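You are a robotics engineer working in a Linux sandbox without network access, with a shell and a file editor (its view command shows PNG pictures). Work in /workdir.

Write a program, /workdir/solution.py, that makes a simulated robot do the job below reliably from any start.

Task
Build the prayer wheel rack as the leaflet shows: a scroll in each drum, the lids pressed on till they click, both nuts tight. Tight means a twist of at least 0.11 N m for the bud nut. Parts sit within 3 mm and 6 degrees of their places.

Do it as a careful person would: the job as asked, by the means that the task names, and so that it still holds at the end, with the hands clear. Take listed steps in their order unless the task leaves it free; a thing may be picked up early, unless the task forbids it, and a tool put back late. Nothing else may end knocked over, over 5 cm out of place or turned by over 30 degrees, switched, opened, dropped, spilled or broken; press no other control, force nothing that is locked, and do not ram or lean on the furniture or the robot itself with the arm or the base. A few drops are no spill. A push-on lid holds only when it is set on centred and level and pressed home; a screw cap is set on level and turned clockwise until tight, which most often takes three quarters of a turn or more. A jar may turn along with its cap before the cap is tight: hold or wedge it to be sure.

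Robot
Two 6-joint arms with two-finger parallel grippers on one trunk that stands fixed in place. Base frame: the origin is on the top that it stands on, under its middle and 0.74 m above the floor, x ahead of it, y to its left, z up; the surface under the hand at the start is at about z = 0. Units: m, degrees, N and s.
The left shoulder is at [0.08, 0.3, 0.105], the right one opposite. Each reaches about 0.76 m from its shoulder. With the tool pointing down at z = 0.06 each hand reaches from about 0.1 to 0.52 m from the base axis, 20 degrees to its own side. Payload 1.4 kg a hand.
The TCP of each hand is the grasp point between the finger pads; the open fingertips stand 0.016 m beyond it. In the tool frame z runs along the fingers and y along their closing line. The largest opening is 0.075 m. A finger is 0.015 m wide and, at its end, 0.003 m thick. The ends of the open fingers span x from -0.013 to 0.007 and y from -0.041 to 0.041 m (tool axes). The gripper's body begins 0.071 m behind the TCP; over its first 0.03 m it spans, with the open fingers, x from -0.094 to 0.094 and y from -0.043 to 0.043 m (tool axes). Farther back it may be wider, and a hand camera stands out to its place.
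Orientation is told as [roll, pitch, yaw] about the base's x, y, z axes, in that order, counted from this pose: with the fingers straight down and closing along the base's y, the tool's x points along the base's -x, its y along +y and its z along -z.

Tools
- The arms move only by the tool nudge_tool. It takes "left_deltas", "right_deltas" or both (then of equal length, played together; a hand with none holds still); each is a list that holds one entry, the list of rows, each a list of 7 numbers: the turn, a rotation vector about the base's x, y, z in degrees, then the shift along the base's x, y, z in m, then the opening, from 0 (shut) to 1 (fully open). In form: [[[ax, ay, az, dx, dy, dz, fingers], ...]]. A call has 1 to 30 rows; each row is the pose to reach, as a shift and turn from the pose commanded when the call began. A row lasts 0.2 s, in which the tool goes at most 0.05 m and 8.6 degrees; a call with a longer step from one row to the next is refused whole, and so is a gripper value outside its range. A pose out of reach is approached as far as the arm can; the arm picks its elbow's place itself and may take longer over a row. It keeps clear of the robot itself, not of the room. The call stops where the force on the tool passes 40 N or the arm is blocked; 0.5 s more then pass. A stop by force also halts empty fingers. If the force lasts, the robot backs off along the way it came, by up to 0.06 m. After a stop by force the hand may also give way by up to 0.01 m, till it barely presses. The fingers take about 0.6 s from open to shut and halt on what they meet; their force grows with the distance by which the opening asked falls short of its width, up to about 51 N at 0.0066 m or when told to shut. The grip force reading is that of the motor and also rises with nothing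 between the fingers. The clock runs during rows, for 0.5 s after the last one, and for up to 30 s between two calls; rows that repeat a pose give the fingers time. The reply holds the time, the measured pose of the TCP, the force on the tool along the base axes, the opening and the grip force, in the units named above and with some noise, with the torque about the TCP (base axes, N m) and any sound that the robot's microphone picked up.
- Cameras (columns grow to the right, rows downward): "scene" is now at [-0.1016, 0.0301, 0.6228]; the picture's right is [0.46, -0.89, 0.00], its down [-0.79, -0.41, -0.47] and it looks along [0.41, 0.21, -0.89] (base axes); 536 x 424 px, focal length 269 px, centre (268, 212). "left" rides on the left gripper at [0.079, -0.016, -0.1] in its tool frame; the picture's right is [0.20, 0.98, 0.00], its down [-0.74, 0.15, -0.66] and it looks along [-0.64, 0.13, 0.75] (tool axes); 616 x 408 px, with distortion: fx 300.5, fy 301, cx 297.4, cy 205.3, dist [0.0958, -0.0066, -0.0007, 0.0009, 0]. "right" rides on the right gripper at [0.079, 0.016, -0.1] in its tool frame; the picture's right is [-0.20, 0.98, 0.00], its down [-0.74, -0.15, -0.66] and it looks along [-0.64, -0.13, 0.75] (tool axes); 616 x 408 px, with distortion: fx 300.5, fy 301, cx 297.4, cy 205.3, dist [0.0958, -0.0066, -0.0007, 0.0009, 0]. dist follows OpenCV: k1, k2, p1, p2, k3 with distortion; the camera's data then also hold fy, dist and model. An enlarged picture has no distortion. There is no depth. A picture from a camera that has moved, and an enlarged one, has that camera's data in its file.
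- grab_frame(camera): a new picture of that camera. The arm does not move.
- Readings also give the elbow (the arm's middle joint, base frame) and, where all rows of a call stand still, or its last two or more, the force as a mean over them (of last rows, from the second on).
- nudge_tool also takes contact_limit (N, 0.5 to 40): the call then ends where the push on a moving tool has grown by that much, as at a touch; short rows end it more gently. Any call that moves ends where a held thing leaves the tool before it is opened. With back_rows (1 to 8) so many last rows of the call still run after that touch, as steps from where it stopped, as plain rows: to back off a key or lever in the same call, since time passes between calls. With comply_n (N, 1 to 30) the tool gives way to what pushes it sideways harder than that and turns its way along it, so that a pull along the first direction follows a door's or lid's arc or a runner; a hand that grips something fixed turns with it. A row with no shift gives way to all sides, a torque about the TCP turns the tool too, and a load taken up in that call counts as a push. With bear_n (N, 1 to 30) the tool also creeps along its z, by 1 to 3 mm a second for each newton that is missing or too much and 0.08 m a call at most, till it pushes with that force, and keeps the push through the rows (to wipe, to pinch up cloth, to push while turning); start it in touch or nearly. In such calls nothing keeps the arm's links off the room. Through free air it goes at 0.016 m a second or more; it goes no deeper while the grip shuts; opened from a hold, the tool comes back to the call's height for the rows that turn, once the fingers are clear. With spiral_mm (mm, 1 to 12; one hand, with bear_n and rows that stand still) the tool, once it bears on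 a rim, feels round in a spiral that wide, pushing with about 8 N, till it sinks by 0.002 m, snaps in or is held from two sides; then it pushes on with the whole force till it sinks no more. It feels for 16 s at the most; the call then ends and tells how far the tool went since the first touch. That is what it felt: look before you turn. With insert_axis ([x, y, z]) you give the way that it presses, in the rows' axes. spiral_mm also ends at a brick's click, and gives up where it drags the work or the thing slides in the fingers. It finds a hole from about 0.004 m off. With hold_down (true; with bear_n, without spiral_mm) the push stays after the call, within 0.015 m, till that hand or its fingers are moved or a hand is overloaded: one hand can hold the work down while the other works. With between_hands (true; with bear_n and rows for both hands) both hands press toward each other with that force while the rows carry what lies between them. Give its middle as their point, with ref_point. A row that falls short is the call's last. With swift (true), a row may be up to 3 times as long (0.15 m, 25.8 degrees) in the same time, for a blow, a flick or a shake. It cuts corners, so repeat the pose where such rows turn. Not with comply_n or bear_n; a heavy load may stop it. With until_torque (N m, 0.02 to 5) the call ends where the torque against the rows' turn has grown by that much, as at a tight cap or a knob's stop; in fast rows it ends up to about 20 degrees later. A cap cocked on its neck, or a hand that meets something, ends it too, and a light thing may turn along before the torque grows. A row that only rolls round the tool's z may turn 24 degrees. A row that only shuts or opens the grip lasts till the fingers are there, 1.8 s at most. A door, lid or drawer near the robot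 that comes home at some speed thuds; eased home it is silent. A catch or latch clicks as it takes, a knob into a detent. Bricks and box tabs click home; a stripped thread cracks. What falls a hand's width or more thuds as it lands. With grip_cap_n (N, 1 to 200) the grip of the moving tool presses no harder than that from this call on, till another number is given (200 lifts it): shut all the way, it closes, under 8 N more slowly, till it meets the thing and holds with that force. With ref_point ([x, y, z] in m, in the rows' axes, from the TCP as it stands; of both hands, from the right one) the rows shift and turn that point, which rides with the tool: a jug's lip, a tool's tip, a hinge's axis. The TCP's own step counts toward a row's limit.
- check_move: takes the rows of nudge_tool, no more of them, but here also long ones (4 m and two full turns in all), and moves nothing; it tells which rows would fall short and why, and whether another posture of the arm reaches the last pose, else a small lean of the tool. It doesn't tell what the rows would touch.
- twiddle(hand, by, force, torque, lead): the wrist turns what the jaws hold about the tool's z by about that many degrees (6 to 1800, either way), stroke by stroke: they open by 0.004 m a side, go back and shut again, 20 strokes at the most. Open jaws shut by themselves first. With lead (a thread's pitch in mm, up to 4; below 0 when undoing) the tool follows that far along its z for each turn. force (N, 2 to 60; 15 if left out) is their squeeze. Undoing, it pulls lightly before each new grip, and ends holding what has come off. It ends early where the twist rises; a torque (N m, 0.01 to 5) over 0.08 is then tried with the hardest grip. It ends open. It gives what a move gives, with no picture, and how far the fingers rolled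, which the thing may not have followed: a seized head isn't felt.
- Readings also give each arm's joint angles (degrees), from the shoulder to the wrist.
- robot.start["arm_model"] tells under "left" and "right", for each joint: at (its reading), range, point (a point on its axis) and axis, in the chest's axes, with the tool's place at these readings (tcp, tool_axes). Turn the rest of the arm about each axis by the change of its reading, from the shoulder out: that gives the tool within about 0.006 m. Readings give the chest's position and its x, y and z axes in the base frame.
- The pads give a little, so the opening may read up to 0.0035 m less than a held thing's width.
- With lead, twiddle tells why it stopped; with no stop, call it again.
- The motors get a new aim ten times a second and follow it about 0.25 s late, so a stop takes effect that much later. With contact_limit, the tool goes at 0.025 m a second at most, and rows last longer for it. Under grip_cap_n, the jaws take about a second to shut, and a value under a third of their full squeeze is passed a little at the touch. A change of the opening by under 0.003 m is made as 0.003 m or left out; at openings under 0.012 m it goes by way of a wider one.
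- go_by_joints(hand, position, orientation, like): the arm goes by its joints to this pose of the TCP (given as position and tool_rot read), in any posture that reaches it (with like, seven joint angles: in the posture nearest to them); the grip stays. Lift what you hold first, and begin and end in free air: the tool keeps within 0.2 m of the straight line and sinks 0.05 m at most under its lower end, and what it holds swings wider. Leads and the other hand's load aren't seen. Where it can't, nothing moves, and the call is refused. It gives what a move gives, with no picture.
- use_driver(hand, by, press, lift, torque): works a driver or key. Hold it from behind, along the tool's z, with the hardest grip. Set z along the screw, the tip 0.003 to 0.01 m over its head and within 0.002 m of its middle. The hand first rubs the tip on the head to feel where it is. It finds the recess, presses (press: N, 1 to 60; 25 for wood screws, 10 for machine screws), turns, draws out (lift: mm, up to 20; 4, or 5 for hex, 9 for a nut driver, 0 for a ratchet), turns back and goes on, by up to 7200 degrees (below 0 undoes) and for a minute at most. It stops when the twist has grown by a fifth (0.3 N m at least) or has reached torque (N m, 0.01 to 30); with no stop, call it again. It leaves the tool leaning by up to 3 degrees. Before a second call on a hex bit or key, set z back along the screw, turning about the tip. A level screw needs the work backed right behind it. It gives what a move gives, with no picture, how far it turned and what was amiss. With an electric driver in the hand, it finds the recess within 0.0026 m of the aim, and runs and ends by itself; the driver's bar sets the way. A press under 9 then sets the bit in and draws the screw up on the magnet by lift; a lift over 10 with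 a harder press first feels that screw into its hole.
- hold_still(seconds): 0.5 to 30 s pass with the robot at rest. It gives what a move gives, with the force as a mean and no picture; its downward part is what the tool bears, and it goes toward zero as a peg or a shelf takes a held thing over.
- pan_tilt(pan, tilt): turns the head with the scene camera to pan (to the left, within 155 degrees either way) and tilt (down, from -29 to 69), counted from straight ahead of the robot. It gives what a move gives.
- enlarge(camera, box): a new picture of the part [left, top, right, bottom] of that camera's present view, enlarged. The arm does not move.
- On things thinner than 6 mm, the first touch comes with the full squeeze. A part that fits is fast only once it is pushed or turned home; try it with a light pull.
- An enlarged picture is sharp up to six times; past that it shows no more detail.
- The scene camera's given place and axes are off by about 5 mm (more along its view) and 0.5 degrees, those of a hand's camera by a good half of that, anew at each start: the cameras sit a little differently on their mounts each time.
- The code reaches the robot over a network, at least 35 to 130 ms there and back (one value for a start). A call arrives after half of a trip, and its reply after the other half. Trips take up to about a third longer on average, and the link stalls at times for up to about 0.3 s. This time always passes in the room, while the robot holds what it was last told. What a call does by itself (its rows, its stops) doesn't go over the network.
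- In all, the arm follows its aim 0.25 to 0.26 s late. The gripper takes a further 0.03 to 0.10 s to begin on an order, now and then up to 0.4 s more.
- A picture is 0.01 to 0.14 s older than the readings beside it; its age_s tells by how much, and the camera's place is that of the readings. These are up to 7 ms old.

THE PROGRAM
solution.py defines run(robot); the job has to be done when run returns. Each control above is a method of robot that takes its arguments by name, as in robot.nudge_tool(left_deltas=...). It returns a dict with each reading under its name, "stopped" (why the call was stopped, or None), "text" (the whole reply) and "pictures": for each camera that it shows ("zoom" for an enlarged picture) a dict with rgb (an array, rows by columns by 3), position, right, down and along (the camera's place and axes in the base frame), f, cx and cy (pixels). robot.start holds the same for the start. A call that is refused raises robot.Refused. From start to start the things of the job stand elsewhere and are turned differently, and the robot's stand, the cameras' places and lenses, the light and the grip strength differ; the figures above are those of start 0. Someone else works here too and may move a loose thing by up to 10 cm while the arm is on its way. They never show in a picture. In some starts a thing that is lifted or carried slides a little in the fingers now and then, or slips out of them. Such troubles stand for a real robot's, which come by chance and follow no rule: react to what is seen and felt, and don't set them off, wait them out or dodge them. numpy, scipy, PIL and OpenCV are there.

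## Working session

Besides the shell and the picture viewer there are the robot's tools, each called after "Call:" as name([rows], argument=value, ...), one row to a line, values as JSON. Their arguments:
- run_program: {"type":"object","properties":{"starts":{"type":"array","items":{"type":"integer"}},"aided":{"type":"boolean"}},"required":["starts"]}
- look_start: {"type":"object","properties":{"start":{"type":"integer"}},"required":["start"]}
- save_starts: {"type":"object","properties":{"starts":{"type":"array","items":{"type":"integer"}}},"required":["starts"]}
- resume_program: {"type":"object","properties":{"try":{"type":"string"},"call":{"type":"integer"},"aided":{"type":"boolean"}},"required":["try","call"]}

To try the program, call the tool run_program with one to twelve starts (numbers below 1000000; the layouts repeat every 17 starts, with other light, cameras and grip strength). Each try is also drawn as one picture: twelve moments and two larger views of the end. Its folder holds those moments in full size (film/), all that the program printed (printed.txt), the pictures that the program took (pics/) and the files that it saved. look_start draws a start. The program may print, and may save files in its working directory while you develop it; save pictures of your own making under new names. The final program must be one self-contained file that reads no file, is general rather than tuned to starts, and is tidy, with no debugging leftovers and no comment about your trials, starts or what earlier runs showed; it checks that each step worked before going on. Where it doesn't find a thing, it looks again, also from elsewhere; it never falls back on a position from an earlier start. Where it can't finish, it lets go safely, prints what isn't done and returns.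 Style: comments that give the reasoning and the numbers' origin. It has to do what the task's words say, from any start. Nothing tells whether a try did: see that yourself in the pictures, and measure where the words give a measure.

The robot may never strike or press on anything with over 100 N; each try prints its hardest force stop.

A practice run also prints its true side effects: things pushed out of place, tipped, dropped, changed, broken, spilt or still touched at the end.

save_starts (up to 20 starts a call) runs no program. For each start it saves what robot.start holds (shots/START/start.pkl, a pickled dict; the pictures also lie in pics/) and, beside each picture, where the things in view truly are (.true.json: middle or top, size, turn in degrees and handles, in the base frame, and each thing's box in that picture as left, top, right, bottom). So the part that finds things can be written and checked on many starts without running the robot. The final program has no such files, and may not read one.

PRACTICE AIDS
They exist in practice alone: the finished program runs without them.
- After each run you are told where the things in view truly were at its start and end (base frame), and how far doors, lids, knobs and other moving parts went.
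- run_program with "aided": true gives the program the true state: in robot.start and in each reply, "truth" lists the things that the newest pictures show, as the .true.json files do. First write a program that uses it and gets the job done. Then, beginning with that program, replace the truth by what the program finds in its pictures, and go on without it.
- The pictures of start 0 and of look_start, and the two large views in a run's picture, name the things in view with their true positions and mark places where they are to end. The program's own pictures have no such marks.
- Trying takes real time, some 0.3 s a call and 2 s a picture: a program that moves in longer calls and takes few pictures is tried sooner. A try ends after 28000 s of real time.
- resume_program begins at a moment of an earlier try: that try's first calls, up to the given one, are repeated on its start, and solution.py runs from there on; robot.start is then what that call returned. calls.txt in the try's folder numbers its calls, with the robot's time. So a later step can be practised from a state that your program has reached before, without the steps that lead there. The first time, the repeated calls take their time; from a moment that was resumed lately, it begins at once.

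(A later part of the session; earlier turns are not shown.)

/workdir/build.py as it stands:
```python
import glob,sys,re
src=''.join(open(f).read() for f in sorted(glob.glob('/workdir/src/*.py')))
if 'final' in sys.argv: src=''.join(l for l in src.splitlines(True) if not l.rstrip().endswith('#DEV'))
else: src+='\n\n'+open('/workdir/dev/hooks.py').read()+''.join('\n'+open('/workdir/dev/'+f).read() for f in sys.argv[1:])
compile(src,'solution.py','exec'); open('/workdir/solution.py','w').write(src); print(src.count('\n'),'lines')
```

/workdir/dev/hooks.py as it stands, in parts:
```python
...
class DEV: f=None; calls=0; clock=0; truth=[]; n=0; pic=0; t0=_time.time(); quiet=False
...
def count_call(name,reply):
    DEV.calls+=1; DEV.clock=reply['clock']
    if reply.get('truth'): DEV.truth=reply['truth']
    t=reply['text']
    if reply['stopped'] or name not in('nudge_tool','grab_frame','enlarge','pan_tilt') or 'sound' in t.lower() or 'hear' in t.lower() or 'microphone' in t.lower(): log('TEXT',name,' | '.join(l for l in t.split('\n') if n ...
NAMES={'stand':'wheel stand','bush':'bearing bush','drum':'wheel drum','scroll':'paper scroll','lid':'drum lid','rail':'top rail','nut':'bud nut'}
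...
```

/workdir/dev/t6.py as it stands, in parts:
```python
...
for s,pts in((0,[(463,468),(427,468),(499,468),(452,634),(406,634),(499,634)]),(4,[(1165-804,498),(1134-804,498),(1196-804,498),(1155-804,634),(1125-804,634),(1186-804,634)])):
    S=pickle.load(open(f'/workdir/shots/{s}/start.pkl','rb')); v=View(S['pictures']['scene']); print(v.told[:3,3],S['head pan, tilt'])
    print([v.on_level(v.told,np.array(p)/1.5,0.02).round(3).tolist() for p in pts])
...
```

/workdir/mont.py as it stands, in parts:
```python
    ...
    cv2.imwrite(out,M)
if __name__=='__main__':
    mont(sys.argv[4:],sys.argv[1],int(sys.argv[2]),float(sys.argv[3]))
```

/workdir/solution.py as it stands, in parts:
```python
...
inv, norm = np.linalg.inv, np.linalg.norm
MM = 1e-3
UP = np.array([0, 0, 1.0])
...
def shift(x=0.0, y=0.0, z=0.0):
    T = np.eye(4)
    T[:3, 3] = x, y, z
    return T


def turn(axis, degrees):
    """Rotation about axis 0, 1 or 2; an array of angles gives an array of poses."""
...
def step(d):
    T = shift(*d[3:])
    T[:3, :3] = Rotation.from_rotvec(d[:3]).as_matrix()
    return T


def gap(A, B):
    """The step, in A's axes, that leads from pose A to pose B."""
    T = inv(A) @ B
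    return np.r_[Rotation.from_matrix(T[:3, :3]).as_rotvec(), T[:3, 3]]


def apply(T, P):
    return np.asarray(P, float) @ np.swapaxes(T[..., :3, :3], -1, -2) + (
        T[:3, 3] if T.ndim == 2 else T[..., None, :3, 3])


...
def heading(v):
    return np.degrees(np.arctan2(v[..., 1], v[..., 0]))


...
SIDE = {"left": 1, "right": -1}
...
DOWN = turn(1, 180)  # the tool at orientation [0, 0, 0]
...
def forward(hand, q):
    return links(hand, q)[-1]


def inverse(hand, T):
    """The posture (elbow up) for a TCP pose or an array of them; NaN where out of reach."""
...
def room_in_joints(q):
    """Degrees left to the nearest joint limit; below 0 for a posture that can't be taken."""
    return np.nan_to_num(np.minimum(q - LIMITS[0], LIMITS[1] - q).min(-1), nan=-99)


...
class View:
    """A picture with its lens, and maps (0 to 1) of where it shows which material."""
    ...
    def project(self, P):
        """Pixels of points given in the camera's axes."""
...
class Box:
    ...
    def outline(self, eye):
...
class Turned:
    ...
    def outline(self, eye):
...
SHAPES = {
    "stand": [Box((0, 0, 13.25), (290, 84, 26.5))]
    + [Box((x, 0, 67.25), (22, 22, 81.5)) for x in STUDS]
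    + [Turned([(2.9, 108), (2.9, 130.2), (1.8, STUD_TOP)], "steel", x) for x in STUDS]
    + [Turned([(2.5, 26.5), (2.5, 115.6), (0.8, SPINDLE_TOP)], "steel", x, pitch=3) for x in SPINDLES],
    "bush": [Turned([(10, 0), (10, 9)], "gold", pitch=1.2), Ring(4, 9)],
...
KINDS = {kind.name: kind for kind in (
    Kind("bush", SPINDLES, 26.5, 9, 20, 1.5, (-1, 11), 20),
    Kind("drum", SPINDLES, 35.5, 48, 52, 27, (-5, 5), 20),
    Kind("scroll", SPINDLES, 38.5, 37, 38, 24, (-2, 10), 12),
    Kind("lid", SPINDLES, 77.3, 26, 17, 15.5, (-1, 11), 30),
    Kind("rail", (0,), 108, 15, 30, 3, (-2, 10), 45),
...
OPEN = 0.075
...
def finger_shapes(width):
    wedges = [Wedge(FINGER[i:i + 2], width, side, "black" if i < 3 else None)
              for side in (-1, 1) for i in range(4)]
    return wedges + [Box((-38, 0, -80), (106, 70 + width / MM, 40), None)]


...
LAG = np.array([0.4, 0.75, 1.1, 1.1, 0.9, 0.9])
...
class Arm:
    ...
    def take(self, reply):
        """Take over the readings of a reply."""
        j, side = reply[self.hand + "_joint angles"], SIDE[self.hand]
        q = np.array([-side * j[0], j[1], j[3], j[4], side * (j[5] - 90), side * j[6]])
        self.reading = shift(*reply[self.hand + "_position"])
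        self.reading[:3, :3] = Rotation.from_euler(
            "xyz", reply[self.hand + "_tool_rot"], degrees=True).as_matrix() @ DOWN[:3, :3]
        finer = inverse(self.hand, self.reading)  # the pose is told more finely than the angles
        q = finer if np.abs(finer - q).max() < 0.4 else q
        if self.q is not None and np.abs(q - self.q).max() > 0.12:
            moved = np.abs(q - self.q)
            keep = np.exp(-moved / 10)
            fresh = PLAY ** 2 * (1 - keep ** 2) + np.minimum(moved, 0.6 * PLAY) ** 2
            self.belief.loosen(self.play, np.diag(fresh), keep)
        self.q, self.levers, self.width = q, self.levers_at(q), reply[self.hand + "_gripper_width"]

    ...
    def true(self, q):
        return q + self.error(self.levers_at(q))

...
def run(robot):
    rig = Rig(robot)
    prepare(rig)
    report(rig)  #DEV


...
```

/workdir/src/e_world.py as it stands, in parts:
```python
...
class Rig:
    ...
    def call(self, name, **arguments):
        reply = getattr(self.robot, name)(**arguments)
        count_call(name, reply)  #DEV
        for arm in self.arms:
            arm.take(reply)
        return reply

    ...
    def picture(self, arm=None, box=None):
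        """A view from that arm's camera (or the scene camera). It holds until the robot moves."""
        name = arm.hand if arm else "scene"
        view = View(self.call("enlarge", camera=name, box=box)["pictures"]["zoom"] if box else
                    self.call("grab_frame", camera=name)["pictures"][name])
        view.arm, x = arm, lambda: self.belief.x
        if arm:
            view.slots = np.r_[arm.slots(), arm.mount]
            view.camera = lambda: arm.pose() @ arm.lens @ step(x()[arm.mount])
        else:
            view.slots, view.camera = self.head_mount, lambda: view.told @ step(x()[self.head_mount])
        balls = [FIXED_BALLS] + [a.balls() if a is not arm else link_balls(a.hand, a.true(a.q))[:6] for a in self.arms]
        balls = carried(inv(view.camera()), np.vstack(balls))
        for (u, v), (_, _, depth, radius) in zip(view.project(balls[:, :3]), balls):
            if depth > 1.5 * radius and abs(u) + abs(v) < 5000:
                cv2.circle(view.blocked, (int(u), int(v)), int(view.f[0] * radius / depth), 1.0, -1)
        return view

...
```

```bash
cd /workdir; python - <<'E'
s=open('src/e_world.py').read()
s=s.replace("        for arm in self.arms:\n            arm.take(reply)","        for arm in self.arms if \"left_position\" in reply else ():\n            arm.take(reply)")
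open('src/e_world.py','w').write(s)
s=open('dev/hooks.py').read()
s=s.replace("DEV.clock=reply['clock']","DEV.clock=reply.get('clock',DEV.clock)").replace("reply['stopped'] or","reply.get('stopped') or")
open('dev/hooks.py','w').write(s)
E
cat > dev/fake.py <<'E'
"""offline stand-in: python fake.py START  (kinematics, flat pictures, no forces)"""
import sys,os,pickle,json,glob,time
exec(compile(open('/workdir/solution.py').read(),'/workdir/solution.py','exec'))
COL={'red':(120,35,38),'gold':(190,140,35),'plain':(150,105,25),'copper':(165,80,45),'steel':(150,150,150),'black':(45,45,45),None:(45,45,45),'white':(225,225,220)}
def layout(s):
    f='/workdir/dev/layouts.json'; L=json.load(open(f)) if os.path.exists(f) else {}
    if str(s%17) in L: return L[str(s%17)]
    T={}
    for f in glob.glob(f'/workdir/shots/{s%17}/pics/*.true.json'):
        for t in json.load(open(f))['things']: T[(t['name'],tuple(t['centre']))]=t
    back={v:k for k,v in NAMES.items()}
    return [(back[t['name']],*t['centre'][:2],t['yaw']) for t in T.values() if t['name'] in back]
class Fake:
    class Refused(Exception): pass
    def __init__(s,n):
        s.S=S=pickle.load(open(f'/workdir/shots/{n%17}/start.pkl','rb')); s.rng=np.random.default_rng(n); s.clock=0; s.head=S['head pan, tilt']
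        s.things=[dict(name=k,T=shift(x,y)@turn(2,yaw),held=None) for k,x,y,yaw in layout(n)]; s.q,s.cmd,s.off,s.w,s.lens={},{},{},{},{}
        for h in SIDE:
            T=shift(*S[h+'_position']); T[:3,:3]=Rotation.from_euler('xyz',S[h+'_tool_rot'],degrees=True).as_matrix(); T=T@DOWN
            s.cmd[h]=T; s.q[h]=inverse(h,T); s.off[h]=s.rng.normal(size=6)*1.5; s.w[h]=0.075; s.lens[h]=inv(T)@View(S['pictures'][h]).told
        s.scene0=View(S['pictures']['scene']).told; s.h0=s.headT()
        s.start=s.reply(); s.start['pictures']={c:s.render(c) for c in('left','right','scene')}
    def headT(s): return shift(-0.15,0,0.6)@turn(2,s.head[0])@turn(1,s.head[1])
    def tool(s,h): return forward(h,s.q[h]+s.off[h])
    def reply(s,text='',stopped=None):
        r=dict(stopped=stopped,text=text,clock=s.clock,pictures={}); r['head pan, tilt']=s.head
        for h,sd in SIDE.items():
            a=s.q[h]; T=forward(h,a); r[h+'_position']=T[:3,3].round(4); r[h+'_tool_rot']=Rotation.from_matrix((T@DOWN)[:3,:3]).as_euler('xyz',degrees=True).round(1)
            r[h+'_joint angles']=np.round([-sd*a[0],a[1],0,a[2],a[3],sd*a[4]+90,sd*a[5]],1); r[h+'_gripper_width']=s.w[h]; r[h+'_gripper_force']=0
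            for k in('ft_force','torque','mean force'): r[h+'_'+k]=[0,0,0]
        return r
    def pose(s,t): return s.tool(t['held'])@t['T'] if t['held'] else t['T']
    def render(s,c,box=None):
        p=dict(s.S['pictures'][c]); H,W=p['rgb'].shape[:2]
        if c=='scene': told=s.headT()@inv(s.h0)@s.scene0; cam=told@step(np.r_[.005,-.004,.003,.003,.002,.005])
        else: told=forward(c,s.q[c])@s.lens[c]; cam=s.tool(c)@s.lens[c]@step(np.r_[.003,0,.002,.001,-.002,.003])
        if box:
            assert 0<=box[0]<box[2]<=W and 0<=box[1]<box[3]<=H,box
            k=W/(box[2]-box[0]); p.update(f=p['f']*k,fy=p['f']*k,cx=(p['cx']-box[0])*k,cy=(p['cy']-box[1])*k,dist=[0]*5)
        p.update(position=told[:3,3],right=told[:3,0],down=told[:3,1],along=told[:3,2])
        v=View({**p,'rgb':p['rgb'][:8,:8]}); im=np.empty((H*3,W*3,3),np.uint8); im[:]=(185,145,102); items=[]
        def add(T,shapes):
            for sh in shapes:
                if isinstance(sh,Wedge): P=sh.corners.reshape(-1,3)
                elif isinstance(sh,Box): P=sh.centre+np.array(list(itertools.product((-1,1),repeat=3)))*(sh.half-sh.bevel*.3)
                else: P=sh.outline(inv(T)[:3,3])[0]
                P=apply(T,P)
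                if len(P)>2 and P[:,2].min()>0.012:
                    z=norm(P.mean(0))+(0.15 if isinstance(sh,Box) and sh.half[0]>.1 and sh.half[1]>.03 else 0)-(0.02 if isinstance(sh,Ring) else 0)
                    items.append((z,P,(90,40,15) if isinstance(sh,Ring) else COL[sh.colour]))
        for t in s.things: add(inv(cam)@s.pose(t),SHAPES[t['name']])
        for h in SIDE: add(inv(cam)@s.tool(h),finger_shapes(s.w[h])[:8])
        for z,P,col in sorted(items,key=lambda i:-i[0]): cv2.fillConvexPoly(im,cv2.convexHull(np.clip((v.project(P)*3+1)*16,-3e5,3e5).astype(np.int32)),col,cv2.LINE_8,4)
        p['rgb']=cv2.resize(im,(W,H),interpolation=cv2.INTER_AREA); return p
    def grab_frame(s,camera): return dict(stopped=None,text='',pictures={camera:s.render(camera)})
    def enlarge(s,camera,box): return dict(stopped=None,text='',pictures={'zoom':s.render(camera,box)})
    def pan_tilt(s,pan,tilt): s.head=[pan,tilt]; s.clock+=1.5; return s.reply()
    def hold_still(s,seconds): s.clock+=seconds; return s.reply()
    def check_move(s,**k): return dict(stopped=None,text='every row is in reach')
    def go_by_joints(s,hand,position,orientation,like=None):
        T=shift(*position); T[:3,:3]=Rotation.from_euler('xyz',orientation,degrees=True).as_matrix(); s.aim(hand,T@DOWN); return s.reply()
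    def aim(s,h,T):
        c=inverse(h,T); assert room_in_joints(c)>-0.1,c
        s.cmd[h]=T; L=LAG*s.rng.uniform(.9,1.1,6); s.q[h]=np.clip(s.q[h],c-L,c+L)
    def nudge_tool(s,left_deltas=None,right_deltas=None,**k):
        for h,rows in(('left',left_deltas),('right',right_deltas)):
            if not rows: continue
            rows=np.array(rows[0]); assert 1<=len(rows)<=30 and np.isfinite(rows).all(); T0=s.cmd[h]
            for r in rows:
                T=T0.copy(); T[:3,3]+=r[3:6]; T[:3,:3]=Rotation.from_rotvec(r[:3],degrees=True).as_matrix()@T0[:3,:3]; d=gap(s.cmd[h],T)
                assert norm(d[3:])<=.05 and norm(d[:3])<=np.radians(8.6),d
                s.aim(h,T); s.fingers(h,r[6]*OPEN); s.clock+=.2
        s.clock+=.6; return s.reply('click' if k.get('bear_n') else '')
    def fingers(s,h,w):
        held=[t for t in s.things if t['held']==h]
        if held:
            t=held[0]; K=KINDS[t['name']]
            if w>K.width:
                T=s.pose(t); t['held']=None; st=[t for t in s.things if t['name']=='stand'][0]['T']; L=inv(st)@T; x=min(K.places,key=lambda x:abs(x*MM-L[0,3]))
                if norm(L[:2,3]-[x*MM,0])<.004 and L[2,3]<K.tip: t['T']=st@shift(x*MM,0,K.seat); print('seated',t['name'],x,'off',(L[:3,3]-[x*MM,0,K.seat])*1000)
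                else: t['T']=shift(*T[:2,3])@turn(2,heading(T[:3,0])); print('put',t['name'],T[:3,3])
                s.w[h]=w
            return
        s.w[h]=w
        for t in s.things:
            K=KINDS.get(t['name'])
            if K and w<K.width and not t['held']:
                p=apply(inv(t['T'])@s.tool(h),K.pad)
                if abs(p[1])<.012 and abs(p[0])<(.14 if K.name=='rail' else .008) and 0<p[2]<K.height+.005:
                    t['T']=inv(s.tool(h))@t['T']; t['T'][1,3]-=apply(t['T'],p[2]*UP)[1]; t['held']=h; s.w[h]=K.width; return
if __name__=='__main__':
    n=int(sys.argv[1]); os.makedirs(f'/workdir/fake/{n}',exist_ok=True); os.chdir(f'/workdir/fake/{n}'); t=time.time()
    R=Fake(n); run(R); print('clock',round(R.clock),'calls',DEV.calls,'real',round(time.time()-t))
E
python build.py; python dev/fake.py 1; grep -v -E "follow|  like" fake/1/log.txt | cut -c1-200 | tail -60
```

```text
1315 lines
clock 57 calls 50 real 7
  16    9.3 found bush [ 0.1273 -0.0131  0.    ] 1.5202203720018876e-05
  17    9.3 fit nut scene OK share 0.90 n 84 maha 0.0 d [-0.   -0.    0.    0.57 -0.15  0.05] sd [0.4273 0.1393 0.4883]
  17    9.3 found nut [ 0.4033 -0.1904  0.    ] 5.916411736374003e-06
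  20   10.8 fit drum scene OK share 0.90 n 203 maha 0.3 d [ 0.05  0.01 -0.    0.22  0.19  0.11] sd [0.1827 0.2225 0.3612]
  20   10.8 found drum [0.1992 0.3366 0.    ] 4.0479257231725446e-05
  21   10.8 fit scroll scene OK share 0.90 n 98 maha 0.0 d [ 0.01  0.01 -0.    0.   -0.03 -0.01] sd [0.4551 0.5102 0.5646]
  21   10.8 found scroll [ 0.3981  0.5436 -0.    ] 3.860996512604624e-05
  22   10.8 fit nut scene OK share 0.90 n 82 maha 0.0 d [ 0.   -0.01  0.    0.61  0.56  0.07] sd [0.4292 0.3855 0.5206]
  22   10.8 found nut [0.4051 0.44   0.    ] 1.480011116720674e-07
  25   12.3 travel left way 0 of 16 rows 14 room 0.054 [-18.42 -28.03 110.01  79.09 -23.72 -49.57]
  27   17.1 fit fingers left OK share 0.92 n 171 maha 0.0 d [-0.   -0.01 -0.01 -0.01 -0.   -0.  ] sd [0.0834 0.0868 0.152 ]
  27   17.1 fit stand left OK share 0.89 n 389 maha 1.5 d [ 0.33  0.98 -1.27 -6.84 16.53  9.4 ] sd [0.592  0.2046 0.3917]
  27   17.1 calib left zero [ 0.9   1.34  0.74 -2.31  1.07  0.02] sag [ 0.54  0.76 -0.35  0.33] play [ 0.01  0.    0.   -0.01  0.02  0.  ] mount [ 0.11  0.03  0.11  0.89 -1.76  2.57]
  27   17.1 travel left way 2 of 16 rows 7 room 0.051 [-49.98  -1.    89.87  81.34   1.16  12.85]
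  29   19.7 fit fingers left OK share 0.91 n 172 maha 0.0 d [ 0.   -0.01  0.   -0.01  0.01  0.  ] sd [0.0756 0.0778 0.1344]
  29   19.7 fit stand left OK share 0.81 n 351 maha 2.2 d [ 0.6  -0.06 -0.2  -1.13  0.57 -2.49] sd [0.1026 0.1519 0.1874]
  29   19.7 calib left zero [ 0.36  1.22  1.02 -2.25  1.49  0.74] sag [-2.39  0.24 -3.89 -1.12] play [-0.02 -0.01  0.03  0.03  0.13  0.07] mount [ 0.11  0.05  0.1   0.82 -1.78  2.57]
  29   19.7 travel left way 0 of 16 rows 4 room 0.056 [-73.92 -32.66 127.9   56.51  27.64  41.17]
  31   21.7 fit fingers left OK share 0.92 n 172 maha 0.0 d [-0.01  0.   -0.01  0.01 -0.01 -0.  ] sd [0.0706 0.0704 0.1239]
  31   21.7 fit stand left OK share 0.77 n 400 maha 2.2 d [ 0.25  0.1   0.07 -1.02  0.07 -1.19] sd [0.0703 0.188  0.1187]
  31   21.7 calib left zero [ 0.23  1.11  0.95 -2.24  1.62  0.77] sag [-1.25  0.21 -2.48 -2.89] play [-0.08 -0.06 -0.    0.08  0.09 -0.07] mount [ 0.11  0.05  0.1   0.83 -1.77  2.57]
  31   21.7 travel left way 0 of 16 rows 4 room 0.049 [-72.54  -0.49  96.66  80.96  28.02  82.83]
  33   23.9 fit fingers left OK share 0.92 n 172 maha 0.0 d [-0.01 -0.   -0.01 -0.   -0.01 -0.  ] sd [0.0676 0.0656 0.1173]
  33   23.9 fit stand left OK share 0.81 n 385 maha 1.0 d [-0.05  0.14 -0.22 -0.74 -0.03  1.06] sd [0.0776 0.1684 0.1322]
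  33   23.9 calib left zero [ 0.26  1.09  0.91 -2.24  1.61  0.8 ] sag [-0.46  0.31 -3.02 -2.66] play [-0.02  0.06  0.04  0.    0.09  0.14] mount [ 0.1   0.04  0.1   0.87 -1.78  2.57]
  35   23.9 fit drum scene OK share 0.90 n 187 maha 0.2 d [ 0.01 -0.02 -0.    0.14  0.29  0.25] sd [0.198  0.3971 0.5269]
  35   23.9 found drum [0.1079 0.4828 0.    ] -2.310512956578457e-05
  39   26.9 travel left way 10 of 16 rows 27 room 0.053 [ 60.   -16.38  99.02  75.37   0.    -0.  ]
  40   31.5 travel right way 0 of 16 rows 23 room 0.065 [ 52.7  -12.94 101.86  62.49   9.51  16.87]
  42   36.3 fit fingers right OK share 0.92 n 172 maha 0.0 d [-0.   -0.01 -0.01 -0.   -0.01 -0.01] sd [0.0865 0.0845 0.1535]
  42   36.3 fit stand right OK share 0.89 n 396 maha 0.5 d [-0.68 -1.47 -0.01  7.43  0.98 13.86] sd [0.4377 0.1909 0.3271]
  42   36.3 calib right zero [-0.67  0.78  0.79 -0.22 -0.02  0.72] sag [ 0.69  0.89 -0.05  0.  ] play [-0.01  0.    0.   -0.   -0.    0.02] mount [ 0.13  0.06  0.11  0.89 -1.73  2.59]
  42   36.3 travel right way 0 of 16 rows 5 room 0.063 [ 79.38  -5.63  93.23  67.69 -19.79 -39.36]
  44   38.7 fit fingers right OK share 0.92 n 172 maha 0.0 d [-0.   -0.01 -0.01 -0.01 -0.01  0.  ] sd [0.0781 0.075  0.1354]
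  44   38.7 fit stand right OK share 0.81 n 396 maha 2.5 d [ 0.26 -0.16 -0.    2.    1.01 -1.2 ] sd [0.1311 0.2468 0.2259]
  44   38.7 calib right zero [-0.6   1.11  0.83  0.03 -0.18  0.74] sag [-2.04  0.65 -1.29 -1.39] play [ 0.02 -0.03  0.02  0.09 -0.08  0.05] mount [ 0.13  0.01  0.12  1.01 -1.74  2.59]
  44   38.7 travel right way 2 of 16 rows 13 room 0.050 [ 37.57  22.79  72.79  78.82  29.85 -98.84]
  46   43.1 fit fingers right OK share 0.91 n 172 maha 0.1 d [ 0.02 -0.01  0.02 -0.    0.01 -0.02] sd [0.0729 0.0684 0.1252]
  46   43.1 fit stand right OK share 0.89 n 258 maha 1.7 d [-0.27 -0.38  0.13  0.85 -0.    4.27] sd [0.1919 0.1322 0.5618]
  46   43.1 calib right zero [-0.59  0.57  1.02 -0.16 -0.25  0.7 ] sag [ 1.54  0.03  0.42 -0.75] play [ 0.02  0.02  0.03  0.   -0.02 -0.1 ] mount [ 0.17  0.08  0.11  0.83 -1.68  2.6 ]
  46   43.1 travel right way 9 of 16 rows 21 room 0.056 [26.35  6.14 88.72 76.82 39.78 79.29]
  49   50.5 fit fingers right OK share 0.92 n 109 maha 0.0 d [-0.02 -0.   -0.02  0.   -0.01 -0.  ] sd [0.0782 0.0762 0.1339]
  49   50.5 fit stand right OK share 0.84 n 363 maha 2.0 d [-0.12  0.23  0.2  -1.34 -0.14 -2.36] sd [0.5681 0.1451 0.272 ]
  49   50.5 calib right zero [-0.6   0.51  0.66 -0.09 -0.19  0.64] sag [ 1.68  1.1   0.08 -0.99] play [-0.   -0.08 -0.07  0.03  0.16 -0.2 ] mount [ 0.16  0.07  0.11  0.87 -1.69  2.61]
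  49   50.5 travel right way 0 of 16 rows 24 room 0.062 [-60.   -16.38  99.02  75.37  -0.     0.  ]
  50   56.5 thing stand [ 0.2758  0.0705 -0.0001] 90.0 NoneType
  50   56.5 thing rail [ 0.195   0.0594 -0.    ] 91.1 NoneType
  50   56.5 thing lid [0.3743 0.1287 0.    ] 0.0 NoneType
  50   56.5 thing drum [ 0.1982 -0.1601  0.    ] 0.0 NoneType
  50   56.5 thing lid [ 0.3337 -0.1647  0.    ] -0.0 NoneType
  50   56.5 thing scroll [ 0.2731 -0.2745  0.    ] -0.0 NoneType
  50   56.5 thing scroll [ 0.2025 -0.3474  0.    ] -0.0 NoneType
  50   56.5 thing lid [ 0.5159 -0.2518 -0.    ] 0.0 NoneType
  50   56.5 thing bush [0.118  0.1131 0.    ] 0.0 NoneType
  50   56.5 thing bush [ 0.1262 -0.0147  0.    ] 0.0 NoneType
  50   56.5 thing nut [ 0.4025 -0.1914  0.    ] 0.0 NoneType
  50   56.5 thing drum [0.1999 0.3354 0.    ] 0.0 NoneType
  50   56.5 thing scroll [ 0.3983  0.5428 -0.    ] 0.0 NoneType
  50   56.5 thing nut [0.4055 0.4393 0.    ] 0.0 NoneType
  50   56.5 thing drum [0.1078 0.4828 0.    ] -0.0 NoneType
```

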